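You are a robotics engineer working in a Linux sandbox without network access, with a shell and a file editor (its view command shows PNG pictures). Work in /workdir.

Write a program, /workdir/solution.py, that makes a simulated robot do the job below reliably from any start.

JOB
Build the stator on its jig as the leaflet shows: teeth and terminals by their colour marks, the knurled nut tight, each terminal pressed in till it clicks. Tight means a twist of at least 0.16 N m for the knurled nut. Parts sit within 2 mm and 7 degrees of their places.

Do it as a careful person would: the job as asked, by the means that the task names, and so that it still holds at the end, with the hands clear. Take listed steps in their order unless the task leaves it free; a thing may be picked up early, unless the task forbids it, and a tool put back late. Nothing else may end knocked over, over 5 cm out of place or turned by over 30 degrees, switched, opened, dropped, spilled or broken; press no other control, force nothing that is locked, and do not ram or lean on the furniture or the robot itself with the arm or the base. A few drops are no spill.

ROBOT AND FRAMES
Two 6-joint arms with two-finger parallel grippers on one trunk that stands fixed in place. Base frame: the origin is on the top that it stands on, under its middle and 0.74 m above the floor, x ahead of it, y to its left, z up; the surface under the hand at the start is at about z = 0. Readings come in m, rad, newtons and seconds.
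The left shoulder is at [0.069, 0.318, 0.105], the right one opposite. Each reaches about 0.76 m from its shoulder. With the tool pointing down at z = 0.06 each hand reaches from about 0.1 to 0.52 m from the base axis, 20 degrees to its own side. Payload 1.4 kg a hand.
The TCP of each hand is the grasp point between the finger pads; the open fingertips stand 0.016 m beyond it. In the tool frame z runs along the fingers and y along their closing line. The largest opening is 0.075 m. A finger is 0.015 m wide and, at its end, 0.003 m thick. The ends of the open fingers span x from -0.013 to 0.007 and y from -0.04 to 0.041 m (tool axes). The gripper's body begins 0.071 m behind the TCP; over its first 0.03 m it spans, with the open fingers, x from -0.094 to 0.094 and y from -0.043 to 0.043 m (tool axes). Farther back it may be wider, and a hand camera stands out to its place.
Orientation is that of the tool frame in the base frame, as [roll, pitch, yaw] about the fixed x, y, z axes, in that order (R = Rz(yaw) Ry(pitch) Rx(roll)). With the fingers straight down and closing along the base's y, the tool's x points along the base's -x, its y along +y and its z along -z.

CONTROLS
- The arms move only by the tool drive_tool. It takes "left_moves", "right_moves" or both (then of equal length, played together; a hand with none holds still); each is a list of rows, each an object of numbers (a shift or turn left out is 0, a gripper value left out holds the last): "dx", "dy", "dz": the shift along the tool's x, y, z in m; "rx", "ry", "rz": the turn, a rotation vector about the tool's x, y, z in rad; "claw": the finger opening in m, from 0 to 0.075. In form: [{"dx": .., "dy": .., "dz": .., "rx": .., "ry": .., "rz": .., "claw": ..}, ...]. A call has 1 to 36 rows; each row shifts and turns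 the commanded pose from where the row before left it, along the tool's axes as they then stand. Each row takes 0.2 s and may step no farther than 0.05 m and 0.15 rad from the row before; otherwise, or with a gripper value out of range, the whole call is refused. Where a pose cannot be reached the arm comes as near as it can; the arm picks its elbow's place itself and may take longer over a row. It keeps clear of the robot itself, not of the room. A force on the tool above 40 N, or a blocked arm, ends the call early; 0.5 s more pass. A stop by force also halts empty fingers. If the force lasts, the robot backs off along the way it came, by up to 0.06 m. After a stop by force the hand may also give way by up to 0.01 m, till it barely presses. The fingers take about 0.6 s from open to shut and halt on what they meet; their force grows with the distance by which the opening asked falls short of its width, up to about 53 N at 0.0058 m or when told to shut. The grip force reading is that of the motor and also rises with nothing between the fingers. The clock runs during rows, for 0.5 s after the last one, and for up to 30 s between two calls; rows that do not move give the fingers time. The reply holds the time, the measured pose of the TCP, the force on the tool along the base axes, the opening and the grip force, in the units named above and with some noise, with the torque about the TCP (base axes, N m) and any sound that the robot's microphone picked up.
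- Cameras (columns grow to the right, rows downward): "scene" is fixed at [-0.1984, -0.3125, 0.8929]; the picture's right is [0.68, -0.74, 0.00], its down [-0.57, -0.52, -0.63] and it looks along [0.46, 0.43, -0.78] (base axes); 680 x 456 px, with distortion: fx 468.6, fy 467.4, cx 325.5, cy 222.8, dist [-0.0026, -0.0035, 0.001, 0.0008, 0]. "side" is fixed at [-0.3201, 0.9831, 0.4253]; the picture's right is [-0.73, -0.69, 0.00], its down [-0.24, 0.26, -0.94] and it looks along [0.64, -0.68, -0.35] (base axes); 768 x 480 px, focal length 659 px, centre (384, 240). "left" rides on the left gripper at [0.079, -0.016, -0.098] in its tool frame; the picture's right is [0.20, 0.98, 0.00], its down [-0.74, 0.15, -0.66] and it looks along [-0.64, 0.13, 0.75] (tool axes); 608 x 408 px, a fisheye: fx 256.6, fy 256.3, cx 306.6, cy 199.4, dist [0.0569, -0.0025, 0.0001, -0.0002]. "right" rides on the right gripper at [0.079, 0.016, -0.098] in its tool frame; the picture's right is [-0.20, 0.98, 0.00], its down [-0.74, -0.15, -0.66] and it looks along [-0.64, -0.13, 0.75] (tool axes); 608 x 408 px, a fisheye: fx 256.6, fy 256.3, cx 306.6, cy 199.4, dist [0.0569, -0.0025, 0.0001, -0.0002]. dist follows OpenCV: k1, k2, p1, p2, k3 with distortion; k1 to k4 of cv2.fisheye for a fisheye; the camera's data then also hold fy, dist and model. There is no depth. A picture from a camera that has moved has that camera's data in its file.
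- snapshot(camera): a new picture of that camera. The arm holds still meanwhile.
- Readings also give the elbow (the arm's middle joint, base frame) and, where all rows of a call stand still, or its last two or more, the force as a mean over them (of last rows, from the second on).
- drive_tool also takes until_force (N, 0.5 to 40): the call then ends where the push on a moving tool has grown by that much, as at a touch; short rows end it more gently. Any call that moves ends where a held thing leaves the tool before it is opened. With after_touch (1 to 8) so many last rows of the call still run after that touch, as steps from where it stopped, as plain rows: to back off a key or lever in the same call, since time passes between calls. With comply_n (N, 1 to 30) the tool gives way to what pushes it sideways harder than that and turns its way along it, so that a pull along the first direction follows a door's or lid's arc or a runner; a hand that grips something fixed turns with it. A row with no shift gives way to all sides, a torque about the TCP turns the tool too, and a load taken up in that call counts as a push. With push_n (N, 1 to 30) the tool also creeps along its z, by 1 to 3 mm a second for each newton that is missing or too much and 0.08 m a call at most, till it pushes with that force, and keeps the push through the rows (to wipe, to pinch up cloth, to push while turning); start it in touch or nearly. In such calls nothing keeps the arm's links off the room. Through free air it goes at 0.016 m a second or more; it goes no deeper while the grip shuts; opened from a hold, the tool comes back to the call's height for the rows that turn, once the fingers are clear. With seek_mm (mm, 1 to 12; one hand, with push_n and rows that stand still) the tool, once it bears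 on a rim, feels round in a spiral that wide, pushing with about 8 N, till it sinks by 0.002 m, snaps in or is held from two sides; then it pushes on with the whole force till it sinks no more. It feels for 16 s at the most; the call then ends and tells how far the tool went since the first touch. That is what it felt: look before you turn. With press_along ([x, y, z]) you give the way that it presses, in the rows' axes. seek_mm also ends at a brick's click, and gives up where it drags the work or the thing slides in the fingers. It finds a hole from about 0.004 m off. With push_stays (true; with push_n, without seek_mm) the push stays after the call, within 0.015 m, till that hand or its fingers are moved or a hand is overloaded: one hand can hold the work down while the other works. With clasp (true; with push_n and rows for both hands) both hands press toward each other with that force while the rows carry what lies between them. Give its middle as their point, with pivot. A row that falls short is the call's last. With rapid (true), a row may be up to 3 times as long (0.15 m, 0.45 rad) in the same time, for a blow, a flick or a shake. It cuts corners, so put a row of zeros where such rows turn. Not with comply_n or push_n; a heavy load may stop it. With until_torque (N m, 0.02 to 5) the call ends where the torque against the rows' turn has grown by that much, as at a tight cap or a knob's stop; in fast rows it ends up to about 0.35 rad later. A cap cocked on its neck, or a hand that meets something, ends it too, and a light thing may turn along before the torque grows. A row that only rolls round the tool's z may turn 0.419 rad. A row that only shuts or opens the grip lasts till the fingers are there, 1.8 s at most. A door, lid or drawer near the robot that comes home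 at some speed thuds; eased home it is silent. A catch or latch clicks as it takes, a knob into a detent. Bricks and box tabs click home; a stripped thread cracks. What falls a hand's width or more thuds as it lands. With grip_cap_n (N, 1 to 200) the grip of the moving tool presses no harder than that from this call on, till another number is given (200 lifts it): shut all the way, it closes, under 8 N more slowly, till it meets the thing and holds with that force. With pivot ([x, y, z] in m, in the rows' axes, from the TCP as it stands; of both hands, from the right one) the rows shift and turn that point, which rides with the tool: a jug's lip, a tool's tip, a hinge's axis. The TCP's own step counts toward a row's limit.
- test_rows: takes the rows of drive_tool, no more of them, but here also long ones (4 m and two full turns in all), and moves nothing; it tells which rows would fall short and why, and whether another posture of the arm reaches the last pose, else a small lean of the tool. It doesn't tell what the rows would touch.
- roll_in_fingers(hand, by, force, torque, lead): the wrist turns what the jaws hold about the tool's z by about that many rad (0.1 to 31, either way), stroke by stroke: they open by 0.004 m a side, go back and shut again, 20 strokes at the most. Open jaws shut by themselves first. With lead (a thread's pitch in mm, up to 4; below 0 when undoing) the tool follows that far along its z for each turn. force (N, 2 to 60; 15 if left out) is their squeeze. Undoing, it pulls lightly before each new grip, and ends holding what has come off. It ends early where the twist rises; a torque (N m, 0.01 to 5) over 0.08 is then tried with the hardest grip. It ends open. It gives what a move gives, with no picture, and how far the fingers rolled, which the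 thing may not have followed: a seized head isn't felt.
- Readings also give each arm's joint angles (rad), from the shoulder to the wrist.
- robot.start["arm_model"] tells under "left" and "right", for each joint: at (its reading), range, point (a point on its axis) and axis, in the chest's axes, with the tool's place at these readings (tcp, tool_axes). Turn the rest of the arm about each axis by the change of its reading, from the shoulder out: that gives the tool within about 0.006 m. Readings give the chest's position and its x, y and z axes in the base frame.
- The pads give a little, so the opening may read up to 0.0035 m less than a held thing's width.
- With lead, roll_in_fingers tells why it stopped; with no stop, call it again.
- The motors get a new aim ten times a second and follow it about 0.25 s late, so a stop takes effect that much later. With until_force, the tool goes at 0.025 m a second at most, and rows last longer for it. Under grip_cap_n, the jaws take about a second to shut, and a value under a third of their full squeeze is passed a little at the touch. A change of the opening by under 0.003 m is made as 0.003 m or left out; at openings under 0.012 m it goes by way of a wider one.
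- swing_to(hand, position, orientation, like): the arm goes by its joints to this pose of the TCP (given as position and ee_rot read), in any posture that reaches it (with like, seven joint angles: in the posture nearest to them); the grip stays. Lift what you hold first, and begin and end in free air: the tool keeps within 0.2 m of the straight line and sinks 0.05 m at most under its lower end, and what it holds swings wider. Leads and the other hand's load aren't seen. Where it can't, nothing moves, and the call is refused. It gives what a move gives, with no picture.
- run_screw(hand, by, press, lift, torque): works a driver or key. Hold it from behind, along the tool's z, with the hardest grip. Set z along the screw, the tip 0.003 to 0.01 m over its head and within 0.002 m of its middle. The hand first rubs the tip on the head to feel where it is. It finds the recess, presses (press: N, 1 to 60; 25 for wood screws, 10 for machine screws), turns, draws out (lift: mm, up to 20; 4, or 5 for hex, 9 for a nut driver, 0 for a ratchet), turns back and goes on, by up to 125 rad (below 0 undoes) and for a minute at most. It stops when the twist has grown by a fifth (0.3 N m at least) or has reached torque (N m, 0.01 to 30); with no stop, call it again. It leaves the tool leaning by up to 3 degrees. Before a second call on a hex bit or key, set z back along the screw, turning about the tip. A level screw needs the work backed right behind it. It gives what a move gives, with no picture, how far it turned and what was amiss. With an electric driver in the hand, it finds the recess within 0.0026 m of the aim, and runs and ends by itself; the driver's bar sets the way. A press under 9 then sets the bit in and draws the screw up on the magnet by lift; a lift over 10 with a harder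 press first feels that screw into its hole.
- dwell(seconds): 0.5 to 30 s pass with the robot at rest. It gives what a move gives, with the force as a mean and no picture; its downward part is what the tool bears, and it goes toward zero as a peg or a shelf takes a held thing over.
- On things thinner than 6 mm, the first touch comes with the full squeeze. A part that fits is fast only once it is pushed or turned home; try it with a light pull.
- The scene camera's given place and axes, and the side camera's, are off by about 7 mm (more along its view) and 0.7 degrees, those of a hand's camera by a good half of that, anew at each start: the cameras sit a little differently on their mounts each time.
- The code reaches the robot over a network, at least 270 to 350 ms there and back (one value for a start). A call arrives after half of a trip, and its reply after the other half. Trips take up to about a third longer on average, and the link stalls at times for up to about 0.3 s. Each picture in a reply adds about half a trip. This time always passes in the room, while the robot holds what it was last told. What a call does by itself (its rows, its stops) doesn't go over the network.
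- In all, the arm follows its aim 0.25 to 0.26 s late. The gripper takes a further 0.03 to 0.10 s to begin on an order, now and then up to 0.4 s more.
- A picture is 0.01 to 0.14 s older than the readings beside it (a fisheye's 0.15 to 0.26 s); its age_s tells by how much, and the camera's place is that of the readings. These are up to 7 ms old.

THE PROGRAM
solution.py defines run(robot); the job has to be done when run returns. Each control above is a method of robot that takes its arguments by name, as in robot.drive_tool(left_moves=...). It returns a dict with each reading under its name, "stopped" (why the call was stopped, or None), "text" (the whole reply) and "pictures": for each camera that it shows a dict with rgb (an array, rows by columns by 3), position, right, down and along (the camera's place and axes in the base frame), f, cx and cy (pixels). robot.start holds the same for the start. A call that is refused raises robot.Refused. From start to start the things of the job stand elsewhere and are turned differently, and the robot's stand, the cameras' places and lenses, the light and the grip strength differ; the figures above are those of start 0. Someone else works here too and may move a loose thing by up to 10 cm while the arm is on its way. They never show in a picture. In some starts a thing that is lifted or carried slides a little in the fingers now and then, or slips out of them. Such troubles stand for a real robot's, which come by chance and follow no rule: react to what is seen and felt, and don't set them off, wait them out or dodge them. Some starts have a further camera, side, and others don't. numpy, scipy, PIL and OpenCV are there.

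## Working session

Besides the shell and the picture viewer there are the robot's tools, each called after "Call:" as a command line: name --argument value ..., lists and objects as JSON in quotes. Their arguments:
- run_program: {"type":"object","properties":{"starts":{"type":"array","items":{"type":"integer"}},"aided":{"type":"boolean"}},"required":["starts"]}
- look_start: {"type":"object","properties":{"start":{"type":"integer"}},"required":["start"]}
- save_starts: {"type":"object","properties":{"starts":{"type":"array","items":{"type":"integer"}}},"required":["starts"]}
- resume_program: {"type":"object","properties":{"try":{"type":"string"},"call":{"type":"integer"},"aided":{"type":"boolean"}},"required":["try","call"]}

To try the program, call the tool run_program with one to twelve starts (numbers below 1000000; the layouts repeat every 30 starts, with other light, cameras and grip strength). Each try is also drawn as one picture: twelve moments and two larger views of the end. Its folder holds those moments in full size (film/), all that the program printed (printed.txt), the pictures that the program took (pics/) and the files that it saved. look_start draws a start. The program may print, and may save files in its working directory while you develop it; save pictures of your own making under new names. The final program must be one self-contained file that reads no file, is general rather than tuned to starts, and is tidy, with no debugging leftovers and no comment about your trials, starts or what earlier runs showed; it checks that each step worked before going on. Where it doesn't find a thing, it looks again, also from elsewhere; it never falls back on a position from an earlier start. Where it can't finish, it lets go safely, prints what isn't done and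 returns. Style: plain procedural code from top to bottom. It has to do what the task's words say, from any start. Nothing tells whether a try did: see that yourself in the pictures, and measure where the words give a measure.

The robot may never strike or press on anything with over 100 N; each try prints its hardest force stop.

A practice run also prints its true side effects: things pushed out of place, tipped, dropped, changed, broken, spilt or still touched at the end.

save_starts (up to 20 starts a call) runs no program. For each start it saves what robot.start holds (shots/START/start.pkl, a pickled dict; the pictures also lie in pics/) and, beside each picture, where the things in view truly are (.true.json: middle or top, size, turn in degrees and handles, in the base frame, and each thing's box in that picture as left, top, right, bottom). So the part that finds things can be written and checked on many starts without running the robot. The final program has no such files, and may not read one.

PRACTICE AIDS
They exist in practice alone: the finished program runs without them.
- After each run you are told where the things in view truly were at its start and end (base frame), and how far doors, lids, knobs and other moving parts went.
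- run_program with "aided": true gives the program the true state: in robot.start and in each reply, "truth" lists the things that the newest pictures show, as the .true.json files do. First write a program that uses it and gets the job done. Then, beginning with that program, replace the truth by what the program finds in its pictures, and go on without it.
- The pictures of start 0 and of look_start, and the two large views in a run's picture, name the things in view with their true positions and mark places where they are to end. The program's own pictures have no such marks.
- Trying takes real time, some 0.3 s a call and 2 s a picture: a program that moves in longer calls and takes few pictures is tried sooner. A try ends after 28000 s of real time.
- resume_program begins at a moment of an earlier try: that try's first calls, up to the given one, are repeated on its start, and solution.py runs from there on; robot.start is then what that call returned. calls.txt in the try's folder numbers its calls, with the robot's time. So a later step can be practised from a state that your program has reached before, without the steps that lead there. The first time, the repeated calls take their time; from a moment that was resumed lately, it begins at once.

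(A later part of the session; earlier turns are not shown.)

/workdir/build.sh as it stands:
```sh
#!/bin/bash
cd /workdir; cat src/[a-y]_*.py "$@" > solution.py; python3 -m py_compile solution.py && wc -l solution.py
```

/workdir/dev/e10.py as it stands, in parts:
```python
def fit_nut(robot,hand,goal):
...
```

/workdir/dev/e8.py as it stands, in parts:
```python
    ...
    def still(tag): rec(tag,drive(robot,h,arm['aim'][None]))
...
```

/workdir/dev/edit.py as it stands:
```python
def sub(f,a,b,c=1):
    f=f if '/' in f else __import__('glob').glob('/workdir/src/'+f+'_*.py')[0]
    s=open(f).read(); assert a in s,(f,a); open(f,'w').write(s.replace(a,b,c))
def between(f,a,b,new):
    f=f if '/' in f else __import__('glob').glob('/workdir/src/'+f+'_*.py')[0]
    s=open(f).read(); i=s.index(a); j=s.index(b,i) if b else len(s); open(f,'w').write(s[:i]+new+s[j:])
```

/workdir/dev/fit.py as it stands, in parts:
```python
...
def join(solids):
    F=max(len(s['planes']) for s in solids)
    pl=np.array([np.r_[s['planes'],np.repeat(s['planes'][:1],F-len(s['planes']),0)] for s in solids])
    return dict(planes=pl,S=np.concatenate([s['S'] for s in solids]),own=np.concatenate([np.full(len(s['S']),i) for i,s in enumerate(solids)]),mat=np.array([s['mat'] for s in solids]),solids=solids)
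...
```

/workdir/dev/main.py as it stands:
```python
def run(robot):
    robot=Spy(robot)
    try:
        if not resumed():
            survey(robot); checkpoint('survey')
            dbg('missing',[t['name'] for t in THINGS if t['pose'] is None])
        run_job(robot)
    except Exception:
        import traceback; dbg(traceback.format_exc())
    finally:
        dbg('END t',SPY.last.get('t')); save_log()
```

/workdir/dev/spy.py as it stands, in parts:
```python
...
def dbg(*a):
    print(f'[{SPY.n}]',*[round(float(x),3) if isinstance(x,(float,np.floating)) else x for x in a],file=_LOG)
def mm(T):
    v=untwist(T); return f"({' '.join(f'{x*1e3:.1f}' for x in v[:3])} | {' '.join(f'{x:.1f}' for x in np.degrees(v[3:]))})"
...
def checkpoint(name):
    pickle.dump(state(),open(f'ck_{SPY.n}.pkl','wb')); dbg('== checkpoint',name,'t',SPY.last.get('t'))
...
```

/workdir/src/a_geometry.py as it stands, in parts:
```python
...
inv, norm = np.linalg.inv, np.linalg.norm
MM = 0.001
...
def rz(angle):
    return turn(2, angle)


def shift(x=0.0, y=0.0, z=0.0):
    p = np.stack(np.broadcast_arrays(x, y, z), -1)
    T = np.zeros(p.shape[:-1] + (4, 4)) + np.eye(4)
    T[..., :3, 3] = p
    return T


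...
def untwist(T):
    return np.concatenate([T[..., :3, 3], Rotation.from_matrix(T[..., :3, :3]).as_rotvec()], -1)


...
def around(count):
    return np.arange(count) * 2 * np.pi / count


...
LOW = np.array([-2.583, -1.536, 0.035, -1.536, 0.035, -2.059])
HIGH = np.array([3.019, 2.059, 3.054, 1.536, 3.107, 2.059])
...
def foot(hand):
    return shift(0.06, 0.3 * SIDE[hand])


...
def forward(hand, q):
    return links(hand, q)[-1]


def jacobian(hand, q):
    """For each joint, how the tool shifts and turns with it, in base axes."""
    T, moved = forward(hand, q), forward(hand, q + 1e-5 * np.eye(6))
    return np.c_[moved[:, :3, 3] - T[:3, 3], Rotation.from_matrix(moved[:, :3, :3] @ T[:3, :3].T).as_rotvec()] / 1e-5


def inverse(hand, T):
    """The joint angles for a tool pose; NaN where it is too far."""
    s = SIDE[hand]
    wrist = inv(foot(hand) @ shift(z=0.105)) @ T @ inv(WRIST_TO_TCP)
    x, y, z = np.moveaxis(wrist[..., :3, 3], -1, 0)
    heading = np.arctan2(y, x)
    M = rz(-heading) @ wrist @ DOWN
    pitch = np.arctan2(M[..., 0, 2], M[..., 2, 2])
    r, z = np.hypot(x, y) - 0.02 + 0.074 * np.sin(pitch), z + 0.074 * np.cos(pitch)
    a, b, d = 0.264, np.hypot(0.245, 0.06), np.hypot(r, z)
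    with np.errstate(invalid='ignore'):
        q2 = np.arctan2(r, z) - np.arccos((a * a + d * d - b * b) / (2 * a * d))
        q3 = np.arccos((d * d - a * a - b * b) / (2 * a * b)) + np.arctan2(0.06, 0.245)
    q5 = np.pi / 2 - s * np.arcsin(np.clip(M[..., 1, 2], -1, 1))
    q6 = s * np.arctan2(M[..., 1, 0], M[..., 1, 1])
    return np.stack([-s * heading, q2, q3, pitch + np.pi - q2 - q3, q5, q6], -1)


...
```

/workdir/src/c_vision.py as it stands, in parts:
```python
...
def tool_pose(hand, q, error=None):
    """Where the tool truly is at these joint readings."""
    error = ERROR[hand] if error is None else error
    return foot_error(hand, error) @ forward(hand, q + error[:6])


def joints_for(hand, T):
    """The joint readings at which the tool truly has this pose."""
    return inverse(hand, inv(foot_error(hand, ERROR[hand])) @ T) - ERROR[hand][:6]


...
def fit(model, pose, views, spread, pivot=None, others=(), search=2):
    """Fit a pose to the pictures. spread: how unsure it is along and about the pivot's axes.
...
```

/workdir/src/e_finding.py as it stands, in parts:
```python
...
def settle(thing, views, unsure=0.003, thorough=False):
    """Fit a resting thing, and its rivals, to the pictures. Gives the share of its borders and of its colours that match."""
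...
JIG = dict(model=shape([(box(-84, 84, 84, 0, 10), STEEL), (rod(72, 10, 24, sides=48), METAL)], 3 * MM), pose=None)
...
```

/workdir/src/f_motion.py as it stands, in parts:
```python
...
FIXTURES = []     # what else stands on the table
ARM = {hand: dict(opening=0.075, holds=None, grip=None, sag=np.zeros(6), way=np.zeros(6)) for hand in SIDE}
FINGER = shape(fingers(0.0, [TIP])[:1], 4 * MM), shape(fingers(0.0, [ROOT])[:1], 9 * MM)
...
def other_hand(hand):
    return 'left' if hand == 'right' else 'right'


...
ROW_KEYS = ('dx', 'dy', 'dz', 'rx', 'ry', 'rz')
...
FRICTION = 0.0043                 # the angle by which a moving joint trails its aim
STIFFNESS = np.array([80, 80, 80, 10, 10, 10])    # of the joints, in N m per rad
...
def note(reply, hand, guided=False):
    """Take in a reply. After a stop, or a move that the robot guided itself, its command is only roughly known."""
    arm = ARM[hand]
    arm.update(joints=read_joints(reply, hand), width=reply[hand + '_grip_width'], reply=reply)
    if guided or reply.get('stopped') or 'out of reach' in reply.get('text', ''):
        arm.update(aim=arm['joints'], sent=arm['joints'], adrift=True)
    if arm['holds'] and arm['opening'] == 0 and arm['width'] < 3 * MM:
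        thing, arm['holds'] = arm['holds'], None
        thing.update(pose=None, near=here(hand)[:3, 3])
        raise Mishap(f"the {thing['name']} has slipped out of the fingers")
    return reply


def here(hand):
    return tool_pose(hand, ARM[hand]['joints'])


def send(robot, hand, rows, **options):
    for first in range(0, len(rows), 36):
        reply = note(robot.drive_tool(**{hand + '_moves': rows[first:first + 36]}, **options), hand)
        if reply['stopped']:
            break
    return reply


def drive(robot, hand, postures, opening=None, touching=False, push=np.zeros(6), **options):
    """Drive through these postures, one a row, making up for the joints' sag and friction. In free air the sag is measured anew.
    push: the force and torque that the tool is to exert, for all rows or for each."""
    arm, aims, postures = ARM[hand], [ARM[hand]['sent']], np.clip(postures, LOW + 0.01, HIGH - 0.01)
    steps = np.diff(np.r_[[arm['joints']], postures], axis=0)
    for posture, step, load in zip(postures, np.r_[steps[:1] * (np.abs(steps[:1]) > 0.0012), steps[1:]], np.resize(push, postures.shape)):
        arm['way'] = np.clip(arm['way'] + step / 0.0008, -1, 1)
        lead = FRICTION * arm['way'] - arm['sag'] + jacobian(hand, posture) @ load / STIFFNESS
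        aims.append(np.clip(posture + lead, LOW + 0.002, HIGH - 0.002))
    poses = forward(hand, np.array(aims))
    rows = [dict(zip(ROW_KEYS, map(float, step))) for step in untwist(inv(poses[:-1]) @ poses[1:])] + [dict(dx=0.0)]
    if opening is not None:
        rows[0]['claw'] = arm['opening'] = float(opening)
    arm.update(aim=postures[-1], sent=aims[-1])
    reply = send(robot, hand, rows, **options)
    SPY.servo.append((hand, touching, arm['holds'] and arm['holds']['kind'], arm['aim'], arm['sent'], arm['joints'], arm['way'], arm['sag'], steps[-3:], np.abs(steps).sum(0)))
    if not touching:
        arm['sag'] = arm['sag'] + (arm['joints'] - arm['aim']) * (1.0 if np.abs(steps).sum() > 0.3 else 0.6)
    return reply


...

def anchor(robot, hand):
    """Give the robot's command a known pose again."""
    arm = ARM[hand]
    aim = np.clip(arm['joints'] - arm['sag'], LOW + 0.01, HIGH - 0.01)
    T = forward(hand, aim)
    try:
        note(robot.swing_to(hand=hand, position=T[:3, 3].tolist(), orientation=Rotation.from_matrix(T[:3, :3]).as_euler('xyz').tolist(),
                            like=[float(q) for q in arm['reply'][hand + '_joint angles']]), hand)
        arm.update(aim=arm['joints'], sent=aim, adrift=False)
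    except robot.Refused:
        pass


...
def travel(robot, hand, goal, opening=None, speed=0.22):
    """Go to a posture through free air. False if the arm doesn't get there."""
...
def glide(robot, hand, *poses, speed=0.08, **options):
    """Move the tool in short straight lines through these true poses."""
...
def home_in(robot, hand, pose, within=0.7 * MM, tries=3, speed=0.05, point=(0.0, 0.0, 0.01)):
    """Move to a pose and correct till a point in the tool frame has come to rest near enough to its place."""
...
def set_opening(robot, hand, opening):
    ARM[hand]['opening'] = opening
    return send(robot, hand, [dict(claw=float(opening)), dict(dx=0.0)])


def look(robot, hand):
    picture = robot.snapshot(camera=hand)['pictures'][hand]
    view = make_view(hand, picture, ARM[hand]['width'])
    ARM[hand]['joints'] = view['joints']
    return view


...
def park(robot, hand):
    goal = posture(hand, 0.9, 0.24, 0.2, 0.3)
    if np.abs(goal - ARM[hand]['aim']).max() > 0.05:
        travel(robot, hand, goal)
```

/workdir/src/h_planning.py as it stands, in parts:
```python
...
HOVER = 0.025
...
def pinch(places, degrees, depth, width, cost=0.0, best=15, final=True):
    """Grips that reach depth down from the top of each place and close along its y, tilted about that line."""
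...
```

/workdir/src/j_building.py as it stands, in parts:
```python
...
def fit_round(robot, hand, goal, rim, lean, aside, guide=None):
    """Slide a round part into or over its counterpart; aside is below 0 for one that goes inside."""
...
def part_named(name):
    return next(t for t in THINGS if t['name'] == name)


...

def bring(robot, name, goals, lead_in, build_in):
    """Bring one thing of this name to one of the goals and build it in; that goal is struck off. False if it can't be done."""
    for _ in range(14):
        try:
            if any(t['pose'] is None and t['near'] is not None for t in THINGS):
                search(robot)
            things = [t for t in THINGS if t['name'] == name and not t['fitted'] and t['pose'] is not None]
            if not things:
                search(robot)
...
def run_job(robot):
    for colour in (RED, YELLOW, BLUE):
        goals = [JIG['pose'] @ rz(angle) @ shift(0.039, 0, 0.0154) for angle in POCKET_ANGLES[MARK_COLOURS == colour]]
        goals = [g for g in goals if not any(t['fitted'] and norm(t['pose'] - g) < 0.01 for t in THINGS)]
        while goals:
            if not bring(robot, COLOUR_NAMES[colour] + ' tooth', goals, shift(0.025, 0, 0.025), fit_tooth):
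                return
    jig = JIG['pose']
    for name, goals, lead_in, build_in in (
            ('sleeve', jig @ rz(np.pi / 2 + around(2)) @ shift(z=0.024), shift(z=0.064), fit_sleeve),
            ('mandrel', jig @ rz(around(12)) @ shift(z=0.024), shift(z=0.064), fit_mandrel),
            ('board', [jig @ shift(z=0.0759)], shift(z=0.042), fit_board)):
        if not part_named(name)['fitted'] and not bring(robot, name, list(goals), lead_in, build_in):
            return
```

```bash
cd /workdir && python3 - <<'E'
exec(open('/workdir/dev/edit.py').read())
between('f','def drive(robot','def anchor(robot','''def drive(robot, hand, postures, opening=None, touching=False, push=0.0, **options):
    """Drive through these postures, one a row, making up for the joints' sag and friction. In free air the sag is measured anew.
    push: how hard the held thing is pressed down meanwhile; it is built up or let off before the move."""
    arm, aims = ARM[hand], [ARM[hand]['sent']]
    ramp = np.linspace(arm['push'], push, 1 + int(np.ceil(abs(push - arm['push']) / 4)))[1:]
    postures = np.clip(np.r_[np.tile(arm['aim'], (len(ramp), 1)), postures], LOW + 0.01, HIGH - 0.01)
    steps = np.diff(np.r_[[arm['joints']], postures], axis=0)
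    steps[0] *= np.abs(steps[0]) > 0.0012
    for posture, step, force in zip(postures, steps, np.r_[ramp, np.full(len(postures), push)]):
        arm['way'] = np.clip(arm['way'] + step / 0.0008, -1, 1)
        lead = FRICTION * arm['way'] - arm['sag'] + (force * pressing(hand, posture) if force else 0)
        aims.append(np.clip(posture + lead, LOW + 0.002, HIGH - 0.002))
    poses = forward(hand, np.array(aims))
    rows = [dict(zip(ROW_KEYS, map(float, step))) for step in untwist(inv(poses[:-1]) @ poses[1:])] + [dict(dx=0.0)]
    if opening is not None:
        rows[0]['claw'] = arm['opening'] = float(opening)
    arm.update(aim=postures[-1], sent=aims[-1], push=push)
    reply = send(robot, hand, rows, **options)
    SPY.servo.append((hand, touching, arm['holds'] and arm['holds']['kind'], arm['aim'], arm['sent'], arm['joints'], arm['way'], arm['sag'], steps[-3:], np.abs(steps).sum(0)))
    if not touching and not len(ramp):
        arm['sag'] = arm['sag'] + (arm['joints'] - arm['aim']) * (1.0 if np.abs(steps).sum() > 0.3 else 0.6)
    return reply


def pressing(hand, q):
    """How far each joint's command has to lead to press the held thing straight down with one newton."""
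    heights = (tool_pose(hand, q + 1e-5 * np.eye(7, 6)) @ ARM[hand]['grip'])[:, 2, 3]
    return (heights[6] - heights[:6]) / 1e-5 / STIFFNESS


''')
between('a','def jacobian','def inverse','')
sub('f',"sag=np.zeros(6), way=np.zeros(6))","sag=np.zeros(6), way=np.zeros(6), push=0.0)")
sub('f',"arm.update(aim=arm['joints'], sent=arm['joints'], adrift=True)","arm.update(aim=arm['joints'], sent=arm['joints'], push=0.0, adrift=True)")
sub('j','def bring(robot','''def fit_nut(robot, hand, goal):
    return fit_round(robot, hand, goal, 0.0073, 0.04, 0.5 * MM, part_named('board'))


def bring(robot''')
sub('j',"""('board', [jig @ shift(z=0.0759)], shift(z=0.042), fit_board)):""","""('board', [jig @ shift(z=0.0759)], shift(z=0.042), fit_board),
            ('nut', jig @ rz(around(12)) @ shift(z=0.0987), shift(z=0.025), fit_nut)):""")
s=open('src/j_building.py').read()
open('src/j_building.py','w').write(s+"    tighten_nut(robot)\n")
E
cat dev/edit.py
cat > src/k_nut.py <<'E'


# ---------------------------------------------------------------- tightening the nut

PITCH = 1.25 * MM
STROKE = 1.75          # how far the hand turns to either side
NUT_SEAT = shift(z=0.0153)     # on the board
NUT_HOLD = pinch(shift(z=0.0204)[None], [8], 0.0105, 0.0292)[0]['tool']


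def round_nut(hand, seat, angle):
    """The tool's pose on the nut, turned clockwise by this angle from its middle position."""
    return shift(*seat[:3, 3]) @ rz(np.arctan2(*(inv(foot(hand)) @ seat)[[1, 0], 3]) - angle) @ NUT_HOLD


def regard_top(robot, hand):
    """Measure board and nut in one picture. Gives the nut's seat and how high the nut stands over it."""
    board, nut, view = part_named('board'), part_named('nut'), look(robot, hand)
    view['free'] = view['open']
    before=board['pose']
    s1=settle(board, [view], 0.002, True)
    nut['pose'], support = fit(nut['model'], nut['pose'], [view], [0.002, 0.002, 0.002, 0.004, 0.004, 0])
    nut['pose'], support = fit(nut['model'], board['pose'] @ shift(z=(inv(board['pose']) @ nut['pose'])[2, 3]), [view], [0.0005, 0.0005, 0.002, 0, 0, 0])
    height = (inv(board['pose'] @ NUT_SEAT) @ nut['pose'])[2, 3]
    dbg('top', np.round(s1,2), support, mm(inv(JIG['pose'] @ shift(z=0.0759)) @ board['pose']), mm(inv(board['pose'] @ NUT_SEAT) @ nut['pose']), truths())
    return nut['pose'] @ shift(z=-height), height


def grip_nut(robot, hand, seat, angle):
    """Take the nut with the hand turned to this angle."""
    arm = ARM[hand]
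    home_in(robot, hand, round_nut(hand, seat, angle), 1.0 * MM)
    set_opening(robot, hand, 0.0)
    arm.update(holds=part_named('nut'), grip=inv(here(hand)) @ seat)


def turn_nut(robot, hand, seat, start, end, push):
    """Turn the nut, pressing down so that the mandrel stands still. Gives the twist that it takes, from the wrist's lag."""
    angles = np.linspace(start, end, 2 + int(abs(end - start) / 0.12))[1:]
    drive(robot, hand, joints_for(hand, round_nut(hand, seat, angles)), touching=True, push=push)
    return STIFFNESS[5] * untwist(here(hand) @ inv(round_nut(hand, seat, end)))[5]


def release_nut(robot, hand):
    drive(robot, hand, ARM[hand]['aim'][None], touching=True)
    ARM[hand]['holds'] = None
    set_opening(robot, hand, 0.042)


def tighten_nut(robot):
    """Run the nut down stroke by stroke, feel for its seat in small steps, and tighten it under a firm push."""
    nut, board = part_named('nut'), part_named('board')
    hand = 'left' if JIG['pose'][1, 3] > 0 else 'right'
    park(robot, other_hand(hand))
    seat, angle = board['pose'] @ NUT_SEAT, -STROKE
    travel(robot, hand, joints_for(hand, shift(z=HOVER) @ round_nut(hand, seat, angle)), 0.042)
    for stroke in range(30):
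        seat, height = regard_top(robot, hand)
        if stroke:
            turn_nut(robot, hand, seat, angle, -STROKE, 0.0)
        grip_nut(robot, hand, seat, -STROKE)
        angle, twist_felt, firm = -STROKE, 0.0, 0
        free = (height - 1.0 * MM) / PITCH * 2 * np.pi
        while angle < STROKE and firm < 5:
            start, angle = angle, min(max(free - STROKE, angle + 0.1), STROKE)
            twist_felt = turn_nut(robot, hand, seat, start, angle, 28.0 if firm else 15.0)
            firm = firm + 1 if twist_felt > 0.09 else 0
            dbg('   turn', angle, twist_felt, mm(inv(round_nut(hand, seat, angle)) @ here(hand)), ARM[hand]['reply'][hand + '_ft_force'][2], ARM[hand]['reply'][hand + '_moment'][2], firm and (look(robot, hand) and truths()))
        release_nut(robot, hand)
        if firm == 5:
            break
        checkpoint('stroke')
    regard_top(robot, hand)
    glide(robot, hand, shift(z=HOVER) @ here(hand), speed=0.06)
    checkpoint('tight')
E
cat >> dev/spy.py <<'E'
def truths(names=('nut','board','mandrel')):
    T=SPY.truth or []
    T=T['things'] if isinstance(T,dict) else T
    return ' '.join(f"{t['name'].split()[-1 if 'terminal' not in t['name'] else 0]}{t['centre']}{t['yaw']:.0f}/{t['tilt']}" for t in T if any(n in t['name'] for n in names))
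E
./build.sh dev/spy.py dev/main.py
```

```text
def sub(f,a,b,c=1):
    f=f if '/' in f else __import__('glob').glob('/workdir/src/'+f+'_*.py')[0]
    s=open(f).read(); assert a in s,(f,a); open(f,'w').write(s.replace(a,b,c))
def between(f,a,b,new):
    f=f if '/' in f else __import__('glob').glob('/workdir/src/'+f+'_*.py')[0]
    s=open(f).read(); i=s.index(a); j=s.index(b,i) if b else len(s); open(f,'w').write(s[:i]+new+s[j:])
1749 solution.py
```

Call:
resume_program --try "015_start2" --call 446 --aided true

```text
start 2: the program ran to its end; ended at 1290 s after 270 calls; force stops 0; side effects: none; picture: runs/023_start2/film.png
truly, at the start (base frame, m): red wound tooth middle [0.06, -0.123, 0.031], turned -10.0 degrees; red wound tooth middle [0.368, 0.187, 0.031], turned -6.0 degrees; yellow wound tooth middle [0.406, -0.209, 0.031], turned 67.0 degrees; yellow wound tooth middle [0.134, 0.163, 0.031], turned 54.0 degrees; blue wound tooth middle [0.398, -0.113, 0.031], turned 127.0 degrees; blue wound tooth middle [0.144, 0.264, 0.031], turned -148.0 degrees; red wound tooth middle [0.371, 0.138, 0.031], turned -49.0 degrees; red wound tooth middle [0.133, -0.117, 0.031], turned 14.0 degrees; yellow wound tooth middle [0.389, 0.065, 0.031], turned 100.0 degrees; yellow wound tooth middle [0.454, -0.163, 0.031], turned 37.0 degrees; blue wound tooth middle [0.428, -0.056, 0.031], turned 51.0 degrees; blue wound tooth middle [0.395, -0.161, 0.031], turned -24.0 degrees; stator sleeve middle [0.358, 0.463, 0.015], turned -155.0 degrees; centring mandrel middle [0.405, 0.308, 0.041], turned -67.0 degrees; connection board middle [0.522, -0.323, 0.008], turned -111.0 degrees; knurled nut middle [0.354, -0.222, 0.01], turned -104.0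 degrees
truly, at the end (base frame, m): red wound tooth middle [0.261, 0.054, 0.046], turned 135.0 degrees; yellow wound tooth middle [0.25, 0.014, 0.046], turned -164.0 degrees; yellow wound tooth middle [0.33, 0.035, 0.046], turned 14.0 degrees; blue wound tooth middle [0.279, -0.015, 0.046], turned -104.0 degrees; blue wound tooth middle [0.319, 0.054, 0.046], turned 46.0 degrees; red wound tooth middle [0.279, 0.065, 0.046], turned 105.0 degrees; yellow wound tooth middle [0.329, 0.014, 0.046], turned -15.0 degrees; yellow wound tooth middle [0.25, 0.035, 0.046], turned 165.0 degrees; blue wound tooth middle [0.301, 0.065, 0.046], turned 75.0 degrees; blue wound tooth middle [0.261, -0.004, 0.046], turned -134.0 degrees; stator sleeve middle [0.291, 0.025, 0.039], turned 90.0 degrees; centring mandrel middle [0.29, 0.026, 0.065], turned -69.0 degrees; connection board middle [0.29, 0.026, 0.084], turned -107.0 degrees; knurled nut middle [0.29, 0.026, 0.102], turned 101.0 degrees; red terminal middle [0.13, -0.446, 0.006], turned 37.0 degrees; yellow terminal middle [0.201, -0.282, 0.006], turned 102.0 degrees
```

```bash
cd /workdir && cat runs/023_start2/debug.txt | grep -v "call dwell\|home" | cut -c1-230
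```

```text
[447] resumed (np.float64(0.02454546344919547), '/workdir/runs/015_start2/ck_446.pkl')
[447] PLAN right board [ 0.531 -0.31   0.009] up 12 0 [0.283 0.031 0.076]
[448]    travel left 2.0 (1.7 1.7 -5.1 | 0.1 -0.7 0.5) [-2. -7.  5.  4. -0. -6.]
[449]    travel right 0.8 (-3.2 -1.5 -1.2 | 0.2 -0.2 -0.3) [  6.   7. -15.   5.   3.   3.]
[450] inspect board 0.472 0.801 (-2.1 1.5 6.6 | -0.3 -0.2 0.5)
[456] inspect board 0.448 0.842 (0.2 -1.7 0.7 | -0.2 -0.1 -0.4)
[456] grip off (1.1 -0.6 -1.5 | 0.7 0.4 0.3)
[457] shut 0.037 57.7
[459] load 0 [0.55 0.55] [0.83 0.83] (-0.3 -0.5 -0.1 | -0.4 -0.5 -0.6)
[460]    travel right 0.9 (0.8 0.9 0.3 | -0.5 0.5 0.0) [  3.  16. -14.  13.  -4.   0.]
[461] load 0 [0.43 0.42] [0.8 0.8] (-0.3 -0.2 0.1 | 0.1 0.1 0.1)
[461] locate None 0.586 (-0.7 -0.5 2.2 | -0.0 0.0 -0.0)
[463] load 0 [0.47 0.47] [0.8 0.8] (-0.1 -0.0 0.0 | -0.1 -0.0 -0.0)
[463] locate None 0.653 (-1.2 -0.4 2.2 | -0.0 0.1 0.1)
[467]    rim (-0.9 0.1 -3.4 | -1.8 1.5 0.5) [-0.9, -2.3, -1.3]
[468]    at 4.7 (0.0 -0.3 3.5 | -0.1 -0.0 -0.3) [0.9, 1.6, -0.2]
[469]    at -3.5 (-0.9 0.2 1.9 | 0.4 -0.0 0.2) [2.1, 2.1, 5.6]
[472] == checkpoint fitted board t 847.7
[472] PLAN right nut [ 0.359 -0.214  0.01 ] up 0 None [0.13  0.026 0.   ]
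[473]    travel right 0.4 (-3.5 -2.6 -1.2 | -0.0 -0.3 0.6) [ -7.  13. -17.   7.   3.  -1.]
[474] inspect nut 0.622 0.983 (-1.5 -0.4 3.1 | 0.0 0.0 -1.3)
[480] inspect nut 0.573 0.982 (0.3 -0.1 0.6 | 0.0 0.0 -2.9)
[480] grip off (-0.9 0.4 -0.8 | 0.3 -0.1 2.6)
[481] shut 0.029 58.0
[483] load 0 [0.62 0.63] [0.97 0.98] (-0.0 -0.2 -0.9 | -0.0 2.1 -0.0)
[484]    travel right 1.0 (-1.2 1.6 -0.4 | 0.0 -0.4 -0.2) [ 3.  3.  0. -8.  2. -1.]
[485] load 0 [0.48 0.49] [0.98 0.98] (0.1 -0.1 0.1 | 0.0 -0.2 -0.0)
[487] down (-0.2 0.3 1.7 | -0.0 -0.0 0.0)
[491] inspect nut 0.492 0.977 (-1.1 0.5 -0.4 | -0.0 0.0 -0.7)
[491] PLAN left nut [0.129 0.025 0.012] up 6 8 [0.283 0.031 0.099]
[492]    travel right 1.0 (3.7 -1.0 -1.2 | 0.6 0.1 0.8) [ 1. -7. 10.  1.  9. 10.]
[493]    travel left 1.0 (-3.9 -2.5 3.0 | 0.3 -0.1 0.1) [ 6.  8. -2. -4. -4. -0.]
[494] inspect nut 0.574 0.981 (1.4 1.0 -0.5 | -0.0 -0.0 -1.7)
[497] inspect nut 0.333 0.984 (0.3 -0.7 0.4 | 0.0 -0.0 -1.8)
[497] grip off (-0.5 0.3 0.8 | -0.1 0.4 2.1)
[498] shut 0.029 57.9
[500] load 0 [0.5  0.52] [0.97 0.98] (-0.1 -0.5 -0.5 | -0.0 -1.9 0.0)
[501]    travel left -1.8 (-2.0 1.9 1.1 | -0.2 -0.5 -0.6) [ 5.  0. 13. -5.  7. 12.]
[502] load 0 [0.63 0.63] [0.92 0.92] (0.3 -0.0 0.1 | 0.0 -0.7 0.0)
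[502] locate board 0.634 (-0.3 -1.9 3.5 | 0.2 -0.2 -0.0)
[504] load 0 [0.63 0.62] [0.93 0.93] (-0.0 0.1 0.0 | -0.0 0.2 -0.0)
[504] locate board 0.624 (1.5 -2.5 3.2 | 0.2 -0.2 -0.2)
[508]    rim (0.2 0.5 -2.2 | -2.2 0.8 -0.2) [-1.1, 2.8, -2.7]
[509]    at -3.5 (-1.5 0.5 -1.5 | -0.0 -0.0 0.4) [1.6, -1.2, 1.0]
[512] == checkpoint fitted nut t 919.1
[513]    travel left 2.0 (-0.3 0.2 -1.2 | 0.1 0.3 0.2) [ 4. -7. 13. -7. -1.  1.]
[514] top [0.65 0.62] 0.654 (-3.3 0.4 2.8 | -0.2 0.0 -0.1) (0.6 -0.1 6.8 | -0.0 0.0 0.0) mandrel[0.29, 0.026, 0.065]-52/0 board[0.289, 0.026, 0.084]-90/0 nut[0.29, 0.025, 0.109]131/0
[518]    turn 1.75 0.026 (0.2 -0.2 2.4 | 0.3 0.1 -0.2) 11.2 0.06 0
[520] == checkpoint stroke t 937.4
[521] top [0.48 0.57] 0.555 (-1.3 1.6 2.9 | -0.0 -0.1 0.1) (-0.1 -0.9 5.5 | 0.0 -0.0 -0.0) mandrel[0.29, 0.026, 0.065]-52/0 board[0.289, 0.026, 0.084]-90/0 nut[0.29, 0.026, 0.109]-69/0
[525]    turn 1.75 0.05 (-0.1 0.2 3.4 | 0.2 -0.5 -0.3) 12.4 0.13 0
[527] == checkpoint stroke t 959.2
[528] top [0.48 0.58] 0.501 (-1.9 0.9 3.1 | 0.2 -0.2 -0.4) (-0.3 -0.8 4.7 | 0.0 -0.0 0.0) mandrel[0.29, 0.026, 0.065]-53/0 board[0.289, 0.026, 0.084]-90/0 nut[0.29, 0.026, 0.108]90/0
[533]    turn 1.75 0.005 (0.1 0.1 2.3 | 0.2 -0.0 -0.1) 12.6 0.08 0
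[535] == checkpoint stroke t 982.6
[536] top [0.53 0.54] 0.566 (-1.1 0.6 2.9 | 0.3 -0.3 -0.8) (-0.3 -0.7 3.9 | 0.0 0.0 -0.0) mandrel[0.29, 0.025, 0.065]-53/0 board[0.29, 0.025, 0.084]-91/0 nut[0.29, 0.025, 0.107]-110/0
[540]    turn 1.75 0.043 (0.3 -0.9 2.4 | 0.2 -0.2 -0.3) 11.4 0.1 0
[542] == checkpoint stroke t 1004.5
[543] top [0.53 0.53] 0.55 (-0.5 0.7 2.7 | 0.4 -0.4 -0.9) (-0.2 -0.6 3.4 | 0.0 -0.0 -0.0) mandrel[0.29, 0.025, 0.065]-53/0 board[0.29, 0.025, 0.084]-91/0 nut[0.29, 0.025, 0.107]49/0
[548]    turn 1.75 0.029 (-1.3 -0.3 3.9 | 0.1 -0.3 -0.2) 13.2 0.04 0
[550] == checkpoint stroke t 1027.8
[551] top [0.51 0.58] 0.529 (0.3 1.7 3.2 | 0.5 -0.4 -1.3) (-0.2 -0.5 2.8 | 0.0 -0.0 -0.0) mandrel[0.291, 0.025, 0.065]-54/0 board[0.29, 0.025, 0.084]-91/0 nut[0.291, 0.025, 0.106]-152/0
[555]    turn 1.75 -0.007 (-3.3 -0.3 2.7 | 0.0 -0.9 0.0) 13.2 0.07 0
[557] == checkpoint stroke t 1049.7
[558] top [0.49 0.53] 0.527 (0.5 1.8 3.1 | 0.6 -0.5 -1.5) (-0.2 -0.5 2.1 | 0.0 -0.0 -0.0) mandrel[0.291, 0.025, 0.065]-54/0 board[0.29, 0.026, 0.084]-92/0 nut[0.291, 0.025, 0.105]7/0
[562]    turn 1.75 -0.057 (-3.1 -0.1 2.5 | 0.2 -0.7 0.3) 12.7 0.07 0
[564] == checkpoint stroke t 1071.2
[565] top [0.51 0.54] 0.525 (0.6 2.6 2.9 | 0.6 -0.6 -1.5) (-0.1 -0.7 1.4 | 0.0 0.0 0.0) mandrel[0.291, 0.026, 0.065]-54/0 board[0.29, 0.026, 0.084]-92/0 nut[0.291, 0.026, 0.105]167/0
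[569]    turn 0.168 -0.024 (-2.5 -1.9 2.4 | 0.3 -0.1 0.1) 13.1 0.08 0
[570]    turn 0.268 -0.051 (-2.7 -2.1 2.3 | 0.2 -0.3 0.3) 14.0 0.06 0
[571]    turn 0.368 -0.062 (-2.8 -2.2 2.5 | 0.2 -0.2 0.3) 9.9 0.04 0
[572]    turn 0.468 0.077 (-2.5 -0.9 2.7 | 0.6 -0.8 -0.5) 12.5 0.07 0
[573]    turn 0.568 0.002 (-3.4 -1.5 2.6 | 0.3 -0.5 -0.1) 11.2 0.08 0
[574]    turn 0.668 -0.095 (-3.8 -2.2 2.7 | 0.3 -0.8 0.5) 14.3 0.11 0
[575]    turn 0.768 0.071 (-2.5 -0.4 2.5 | 0.5 -0.7 -0.5) 9.8 0.05 0
[576]    turn 0.868 -0.059 (-3.9 -1.3 2.8 | 0.4 -0.7 0.3) 12.3 0.06 0
[577]    turn 0.968 -0.005 (-2.6 -0.5 2.8 | 0.4 -0.8 -0.0) 11.4 0.14 0
[578]    turn 1.068 -0.025 (-4.3 -0.7 2.9 | 0.4 -0.7 0.1) 11.3 0.1 0
[579]    turn 1.168 -0.009 (-2.9 -0.3 2.6 | 0.5 -0.8 -0.0) 14.5 0.09 0
[580]    turn 1.268 -0.094 (-3.5 -0.5 3.0 | 0.2 -0.8 0.5) 12.6 0.06 0
[581]    turn 1.368 -0.004 (-2.8 -0.1 2.8 | 0.4 -0.9 -0.0) 10.9 0.06 0
[582]    turn 1.468 0.008 (-2.9 -0.2 2.9 | 0.4 -0.9 -0.1) 11.5 0.06 0
[583]    turn 1.568 -0.004 (-2.9 -0.3 3.1 | 0.1 -1.0 0.0) 13.6 0.1 0
[584]    turn 1.668 0.028 (-3.0 -0.1 2.9 | 0.4 -1.0 -0.2) 11.2 0.09 0
[585]    turn 1.75 -0.047 (-2.9 0.1 3.0 | 0.1 -0.9 0.3) 13.5 0.13 0
[587] == checkpoint stroke t 1110.3
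[588] top [0.51 0.52] 0.52 (1.2 3.0 2.9 | 0.6 -0.6 -2.3) (-0.1 -0.4 0.8 | 0.0 0.0 0.0) mandrel[0.291, 0.026, 0.065]-55/0 board[0.29, 0.026, 0.084]-92/0 nut[0.291, 0.026, 0.104]-34/0
[593]    turn -1.65 -0.083 (1.3 0.6 2.7 | -0.4 -0.1 0.5) 12.6 -0.03 0
[594]    turn -1.55 0.012 (-0.8 0.7 2.6 | -0.1 0.0 -0.0) 14.7 0.07 0
[595]    turn -1.45 -0.003 (1.0 0.2 2.8 | -0.2 0.0 0.0) 14.3 -0.03 0
[596]    turn -1.35 0.004 (1.1 -0.3 2.9 | -0.3 -0.1 0.0) 11.7 0.02 0
[597]    turn -1.25 0.047 (-0.6 0.3 2.9 | -0.1 0.1 -0.3) 11.6 0.01 0
[598]    turn -1.15 -0.029 (0.6 -0.7 2.7 | -0.0 -0.0 0.2) 11.7 0.09 0
[599]    turn -1.05 -0.031 (1.0 -0.9 2.9 | 0.0 -0.1 0.2) 12.1 0.07 0
[600]    turn -0.95 0.018 (0.6 -1.0 3.0 | -0.1 0.1 -0.1) 12.3 -0.01 0
[601]    turn -0.85 -0.014 (0.5 -1.4 2.9 | -0.0 -0.1 0.1) 11.6 0.03 0
[602]    turn -0.75 -0.009 (0.3 -1.9 2.7 | 0.1 -0.1 0.0) 11.2 0.02 0
[603]    turn -0.65 -0.009 (-0.0 -2.0 2.8 | 0.1 0.0 0.0) 11.1 0.04 0
[604]    turn -0.55 0.029 (-0.1 -2.4 2.7 | 0.1 -0.1 -0.2) 11.0 0.04 0
[605]    turn -0.45 0.016 (-0.6 -2.4 2.9 | -0.1 -0.0 -0.1) 11.3 0.02 0
[606]    turn -0.35 -0.023 (-0.6 -2.4 3.4 | 0.1 -0.1 0.1) 10.7 0.02 0
[607]    turn -0.25 -0.021 (-1.0 -2.0 3.5 | 0.3 -0.1 0.1) 10.5 0.02 0
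[608]    turn -0.15 -0.035 (-1.2 -2.1 3.5 | 0.3 -0.2 0.2) 11.8 0.03 0
[609]    turn -0.05 -0.048 (-1.5 -2.4 3.7 | 0.4 -0.3 0.2) 11.4 0.01 0
[610]    turn 0.05 -0.068 (-1.7 -2.2 3.6 | 0.4 -0.3 0.3) 11.6 0.05 0
[611]    turn 0.15 -0.06 (-2.0 -2.1 3.7 | 0.4 -0.3 0.3) 11.7 0.03 0
[612]    turn 0.25 -0.011 (-2.2 -2.0 3.8 | 0.4 -0.3 0.0) 11.4 0.05 0
[613]    turn 0.35 -0.019 (-2.3 -1.8 3.9 | 0.3 -0.4 0.1) 12.4 0.04 0
[614]    turn 0.45 -0.02 (-2.1 -1.3 4.0 | 0.4 -0.5 0.1) 9.9 0.1 0
[615]    turn 0.55 -0.085 (-2.7 -1.6 4.1 | 0.6 -0.4 0.4) 8.3 0.06 0
[616]    turn 0.65 -0.028 (-3.0 -1.6 3.6 | 0.6 -0.6 0.1) 10.1 0.07 0
[617]    turn 0.75 0.021 (-3.1 -1.2 3.7 | 0.4 -0.5 -0.2) 11.2 0.1 0
[618]    turn 0.85 -0.035 (-3.3 -1.3 3.8 | 0.4 -0.5 0.1) 10.3 0.04 0
[619]    turn 0.95 0.037 (-2.5 -0.3 3.8 | 0.4 -0.6 -0.3) 11.4 0.08 0
[620]    turn 1.05 -0.052 (-3.1 -1.0 3.8 | 0.5 -0.5 0.2) 8.8 0.06 0
[621]    turn 1.15 -0.046 (-2.5 -0.2 4.1 | 0.6 -0.6 0.2) 10.0 0.05 0
[622]    turn 1.25 -0.065 (-2.4 -1.4 4.0 | 0.5 -0.7 0.3) 9.3 0.12 0
[623]    turn 1.35 -0.069 (-2.5 -0.9 3.8 | 0.6 -0.8 0.3) 9.5 0.02 0
[624]    turn 1.45 -0.039 (-2.4 -0.9 3.6 | 0.6 -0.9 0.1) 8.4 0.02 0
[625]    turn 1.55 -0.052 (-2.8 0.1 4.2 | 0.4 -0.9 0.2) 12.6 0.1 0
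[626]    turn 1.65 -0.082 (-3.0 -0.2 4.2 | 0.4 -1.0 0.4) 12.1 0.08 0
[627]    turn 1.75 -0.062 (-3.0 -0.6 4.1 | 0.4 -1.2 0.3) 9.0 0.13 0
[629] == checkpoint stroke t 1170.0
[630] top [0.51 0.52] 0.567 (1.0 3.2 3.1 | 0.7 -0.6 -2.9) (-0.1 -0.5 0.2 | 0.0 -0.0 0.0) mandrel[0.291, 0.026, 0.065]-55/0 board[0.291, 0.026, 0.084]-93/0 nut[0.291, 0.026, 0.103]125/0
[634]    turn -1.65 -0.027 (-0.6 0.6 2.5 | -0.5 -0.2 0.2) 11.4 0.02 0
[635]    turn -1.55 -0.038 (-0.5 0.5 2.3 | -0.3 -0.1 0.3) 9.9 0.03 0
[636]    turn -1.45 -0.001 (0.2 0.1 2.0 | -0.4 -0.1 0.1) 11.6 0.04 0
[637]    turn -1.35 -0.04 (-0.0 -0.2 2.1 | -0.2 -0.0 0.3) 11.4 -0.01 0
[638]    turn -1.25 0.015 (-0.0 -0.5 2.3 | -0.1 0.0 -0.1) 10.4 0.05 0
[639]    turn -1.15 -0.022 (-0.1 -0.6 2.0 | -0.0 -0.2 0.1) 12.5 -0.01 0
[640]    turn -1.05 -0.029 (-0.1 -0.9 2.2 | -0.1 -0.1 0.2) 10.8 0.04 0
[641]    turn -0.95 -0.01 (-0.0 -1.4 2.4 | 0.0 -0.1 0.1) 11.6 0.02 0
[642]    turn -0.85 -0.04 (-0.2 -1.7 2.4 | 0.1 -0.2 0.2) 10.7 0.02 0
[643]    turn -0.75 -0.062 (-0.2 -2.0 2.5 | 0.1 -0.1 0.3) 8.6 0.02 0
[644]    turn -0.65 -0.01 (-1.0 -1.8 2.6 | -0.0 -0.2 0.1) 10.3 0.02 0
[645]    turn -0.55 -0.012 (-1.3 -1.8 2.5 | 0.1 -0.1 0.1) 12.9 0.03 0
[646]    turn -0.45 -0.032 (-1.5 -1.9 2.5 | 0.2 -0.1 0.2) 12.0 0.05 0
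[647]    turn -0.35 -0.047 (-1.7 -2.0 2.5 | 0.2 -0.2 0.2) 11.3 0.07 0
[648]    turn -0.25 -0.046 (-1.8 -1.9 2.5 | 0.5 -0.1 0.2) 11.8 0.0 0
[649]    turn -0.15 -0.03 (-2.1 -2.4 2.4 | 0.4 -0.3 0.1) 11.5 0.07 0
[650]    turn -0.05 -0.039 (-2.5 -2.1 2.6 | 0.4 -0.3 0.2) 12.2 0.05 0
[651]    turn 0.05 -0.079 (-2.7 -2.0 2.7 | 0.4 -0.2 0.4) 10.2 0.02 0
[652]    turn 0.15 -0.001 (-2.7 -1.9 2.8 | 0.4 -0.3 -0.0) 12.1 0.06 0
[653]    turn 0.25 -0.061 (-2.8 -1.6 2.9 | 0.4 -0.6 0.3) 12.5 0.07 0
[654]    turn 0.35 -0.006 (-3.2 -1.6 2.7 | 0.6 -0.5 -0.0) 10.3 0.05 0
[655]    turn 0.45 -0.072 (-3.2 -1.8 3.1 | 0.5 -0.7 0.3) 9.3 0.07 0
[656]    turn 0.55 -0.065 (-3.5 -1.5 3.1 | 0.5 -0.6 0.3) 10.3 0.06 0
[657]    turn 0.65 -0.055 (-3.2 -1.1 3.1 | 0.4 -0.6 0.3) 9.4 0.09 0
[658]    turn 0.75 -0.02 (-3.9 -1.4 3.1 | 0.4 -0.5 0.1) 11.0 0.07 0
[659]    turn 0.85 -0.019 (-2.8 -1.0 3.1 | 0.6 -0.6 0.0) 10.0 0.12 0
[660]    turn 0.95 -0.078 (-4.1 -1.3 3.3 | 0.4 -0.7 0.4) 13.7 0.06 0
[661]    turn 1.05 -0.11 (-3.5 -0.5 3.4 | 0.6 -0.8 0.6) 12.7 0.09 0
[662]    turn 1.15 -0.054 (-3.2 -0.1 3.2 | 0.7 -0.9 0.2) 11.7 0.16 0
[663]    turn 1.25 -0.142 (-5.1 -0.9 3.7 | 0.5 -0.9 0.7) 12.3 0.03 0
[664]    turn 1.35 -0.086 (-3.7 -0.2 3.6 | 0.4 -0.9 0.4) 14.0 0.13 0
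[665]    turn 1.45 -0.093 (-3.5 -0.4 3.7 | 0.5 -1.0 0.5) 12.3 0.11 0
[666]    turn 1.55 -0.079 (-3.4 0.1 3.5 | 0.3 -0.9 0.4) 11.9 0.15 0
[667]    turn 1.65 -0.066 (-3.4 -0.0 3.6 | 0.5 -0.9 0.3) 11.7 0.13 0
[668]    turn 1.75 -0.09 (-3.9 0.0 3.7 | 0.3 -1.2 0.5) 14.5 0.11 0
[670] == checkpoint stroke t 1228.0
[671] top [0.5  0.53] 0.509 (1.2 2.7 3.1 | 0.7 -0.6 -3.5) (-0.0 -0.3 -0.5 | 0.0 -0.0 0.0) mandrel[0.291, 0.026, 0.065]-56/0 board[0.291, 0.026, 0.084]-94/0 nut[0.291, 0.026, 0.102]-76/0
[676]    turn -1.65 -0.029 (0.4 0.9 1.0 | -0.1 0.1 0.2) 15.5 -0.03 0
[677]    turn -1.55 -0.022 (0.4 0.8 1.0 | -0.0 0.0 0.1) 13.6 -0.02 0
[678]    turn -1.45 -0.025 (-0.1 0.5 1.1 | -0.1 0.1 0.2) 13.0 0.02 0
[679]    turn -1.35 0.017 (0.6 0.3 0.9 | 0.1 0.2 -0.1) 14.8 0.02 0
[680]    turn -1.25 -0.064 (1.1 -0.4 0.4 | 0.2 -0.1 0.3) 15.6 0.02 0
[681]    turn -1.15 -0.042 (0.8 -0.5 0.7 | 0.2 0.1 0.2) 12.6 0.02 0
[682]    turn -1.05 -0.016 (0.4 -0.3 1.2 | 0.3 0.1 0.0) 13.8 0.02 0
[683]    turn -0.95 0.01 (0.2 -1.1 0.9 | 0.2 0.0 -0.1) 13.3 0.03 0
[684]    turn -0.85 -0.046 (0.2 -1.4 1.0 | 0.3 0.2 0.2) 12.1 0.02 0
[685]    turn -0.75 -0.01 (-0.2 -1.2 0.7 | 0.3 0.2 0.0) 11.2 0.05 0
[686]    turn -0.65 0.043 (-0.1 -1.8 0.9 | 0.3 0.0 -0.3) 12.0 0.05 0
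[687]    turn -0.55 -0.017 (-0.5 -1.7 0.9 | 0.4 -0.1 0.0) 10.9 0.02 0
[688]    turn -0.45 0.008 (-0.3 -2.3 1.1 | 0.3 0.0 -0.1) 12.0 0.04 0
[689]    turn -0.35 -0.031 (-0.4 -2.5 1.2 | 0.4 -0.1 0.1) 9.6 -0.01 0
[690]    turn -0.25 -0.038 (-0.8 -2.4 1.2 | 0.6 -0.1 0.1) 11.4 -0.01 0
[691]    turn -0.15 -0.032 (-1.1 -2.4 1.2 | 0.6 -0.3 0.1) 11.3 -0.01 0
[692]    turn -0.05 -0.045 (-1.4 -2.3 1.4 | 0.7 -0.3 0.2) 12.3 0.03 0
[693]    turn 0.05 -0.036 (-1.7 -2.0 1.3 | 0.6 -0.4 0.1) 13.5 0.08 0
[694]    turn 0.15 -0.025 (-2.0 -2.7 1.3 | 0.6 -0.4 0.1) 12.6 0.06 0
[695]    turn 0.25 -0.077 (-2.4 -2.6 1.4 | 0.7 -0.4 0.3) 11.3 0.03 0
[696]    turn 0.35 -0.045 (-2.6 -2.5 1.5 | 0.6 -0.7 0.2) 13.6 0.09 0
[697]    turn 0.45 -0.023 (-2.9 -2.4 1.5 | 0.5 -0.5 0.1) 12.6 0.07 0
[698]    turn 0.55 -0.016 (-3.2 -2.3 1.6 | 0.6 -0.7 0.0) 12.9 0.0 0
[699]    turn 0.65 0.011 (-3.0 -1.5 1.6 | 0.6 -0.6 -0.1) 10.9 0.06 0
[700]    turn 0.75 -0.003 (-3.4 -1.9 1.7 | 0.6 -0.7 -0.1) 13.8 0.07 0
[701]    turn 0.85 0.032 (-3.4 -1.5 1.6 | 0.6 -0.9 -0.3) 13.7 0.12 0
[702]    turn 0.95 0.068 (-3.7 -1.5 2.1 | 0.5 -1.0 -0.5) 15.3 0.18 0
[704]    turn 1.05 0.12 (-3.8 -1.4 2.1 | 0.5 -1.2 -0.8) 14.6 0.23 mandrel[0.291, 0.026, 0.065]-57/0 board[0.291, 0.026, 0.084]-95/0 nut[0.291, 0.026, 0.102]125/0
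[706]    turn 1.15 0.16 (-4.6 -3.4 5.4 | 1.0 -1.4 -1.1) 24.7 0.27 mandrel[0.291, 0.026, 0.065]-57/0 board[0.291, 0.026, 0.084]-95/0 nut[0.291, 0.026, 0.102]120/0
[708]    turn 1.25 0.195 (-4.9 -2.9 5.4 | 0.9 -1.2 -1.3) 22.9 0.27 mandrel[0.29, 0.026, 0.065]-60/0 board[0.29, 0.026, 0.084]-97/0 nut[0.29, 0.026, 0.102]114/0
[710]    turn 1.35 0.239 (-3.7 -2.6 5.3 | 1.1 -1.5 -1.5) 23.6 0.27 mandrel[0.29, 0.026, 0.065]-65/0 board[0.29, 0.026, 0.084]-102/0 nut[0.29, 0.026, 0.102]108/0
[712]    turn 1.45 0.201 (-5.3 -2.8 5.6 | 0.9 -1.7 -1.3) 24.0 0.29 mandrel[0.29, 0.026, 0.065]-68/0 board[0.29, 0.026, 0.084]-106/0 nut[0.29, 0.026, 0.102]103/0
[715] top [0.48 0.63] 0.519 (-0.2 3.0 3.1 | 0.7 -0.6 -16.9) (0.0 -0.6 -1.2 | 0.0 -0.0 0.0) mandrel[0.29, 0.026, 0.065]-69/0 board[0.29, 0.026, 0.084]-107/0 nut[0.29, 0.026, 0.102]101/0
[716] == checkpoint tight t 1289.8
[716] END t 1289.8
```

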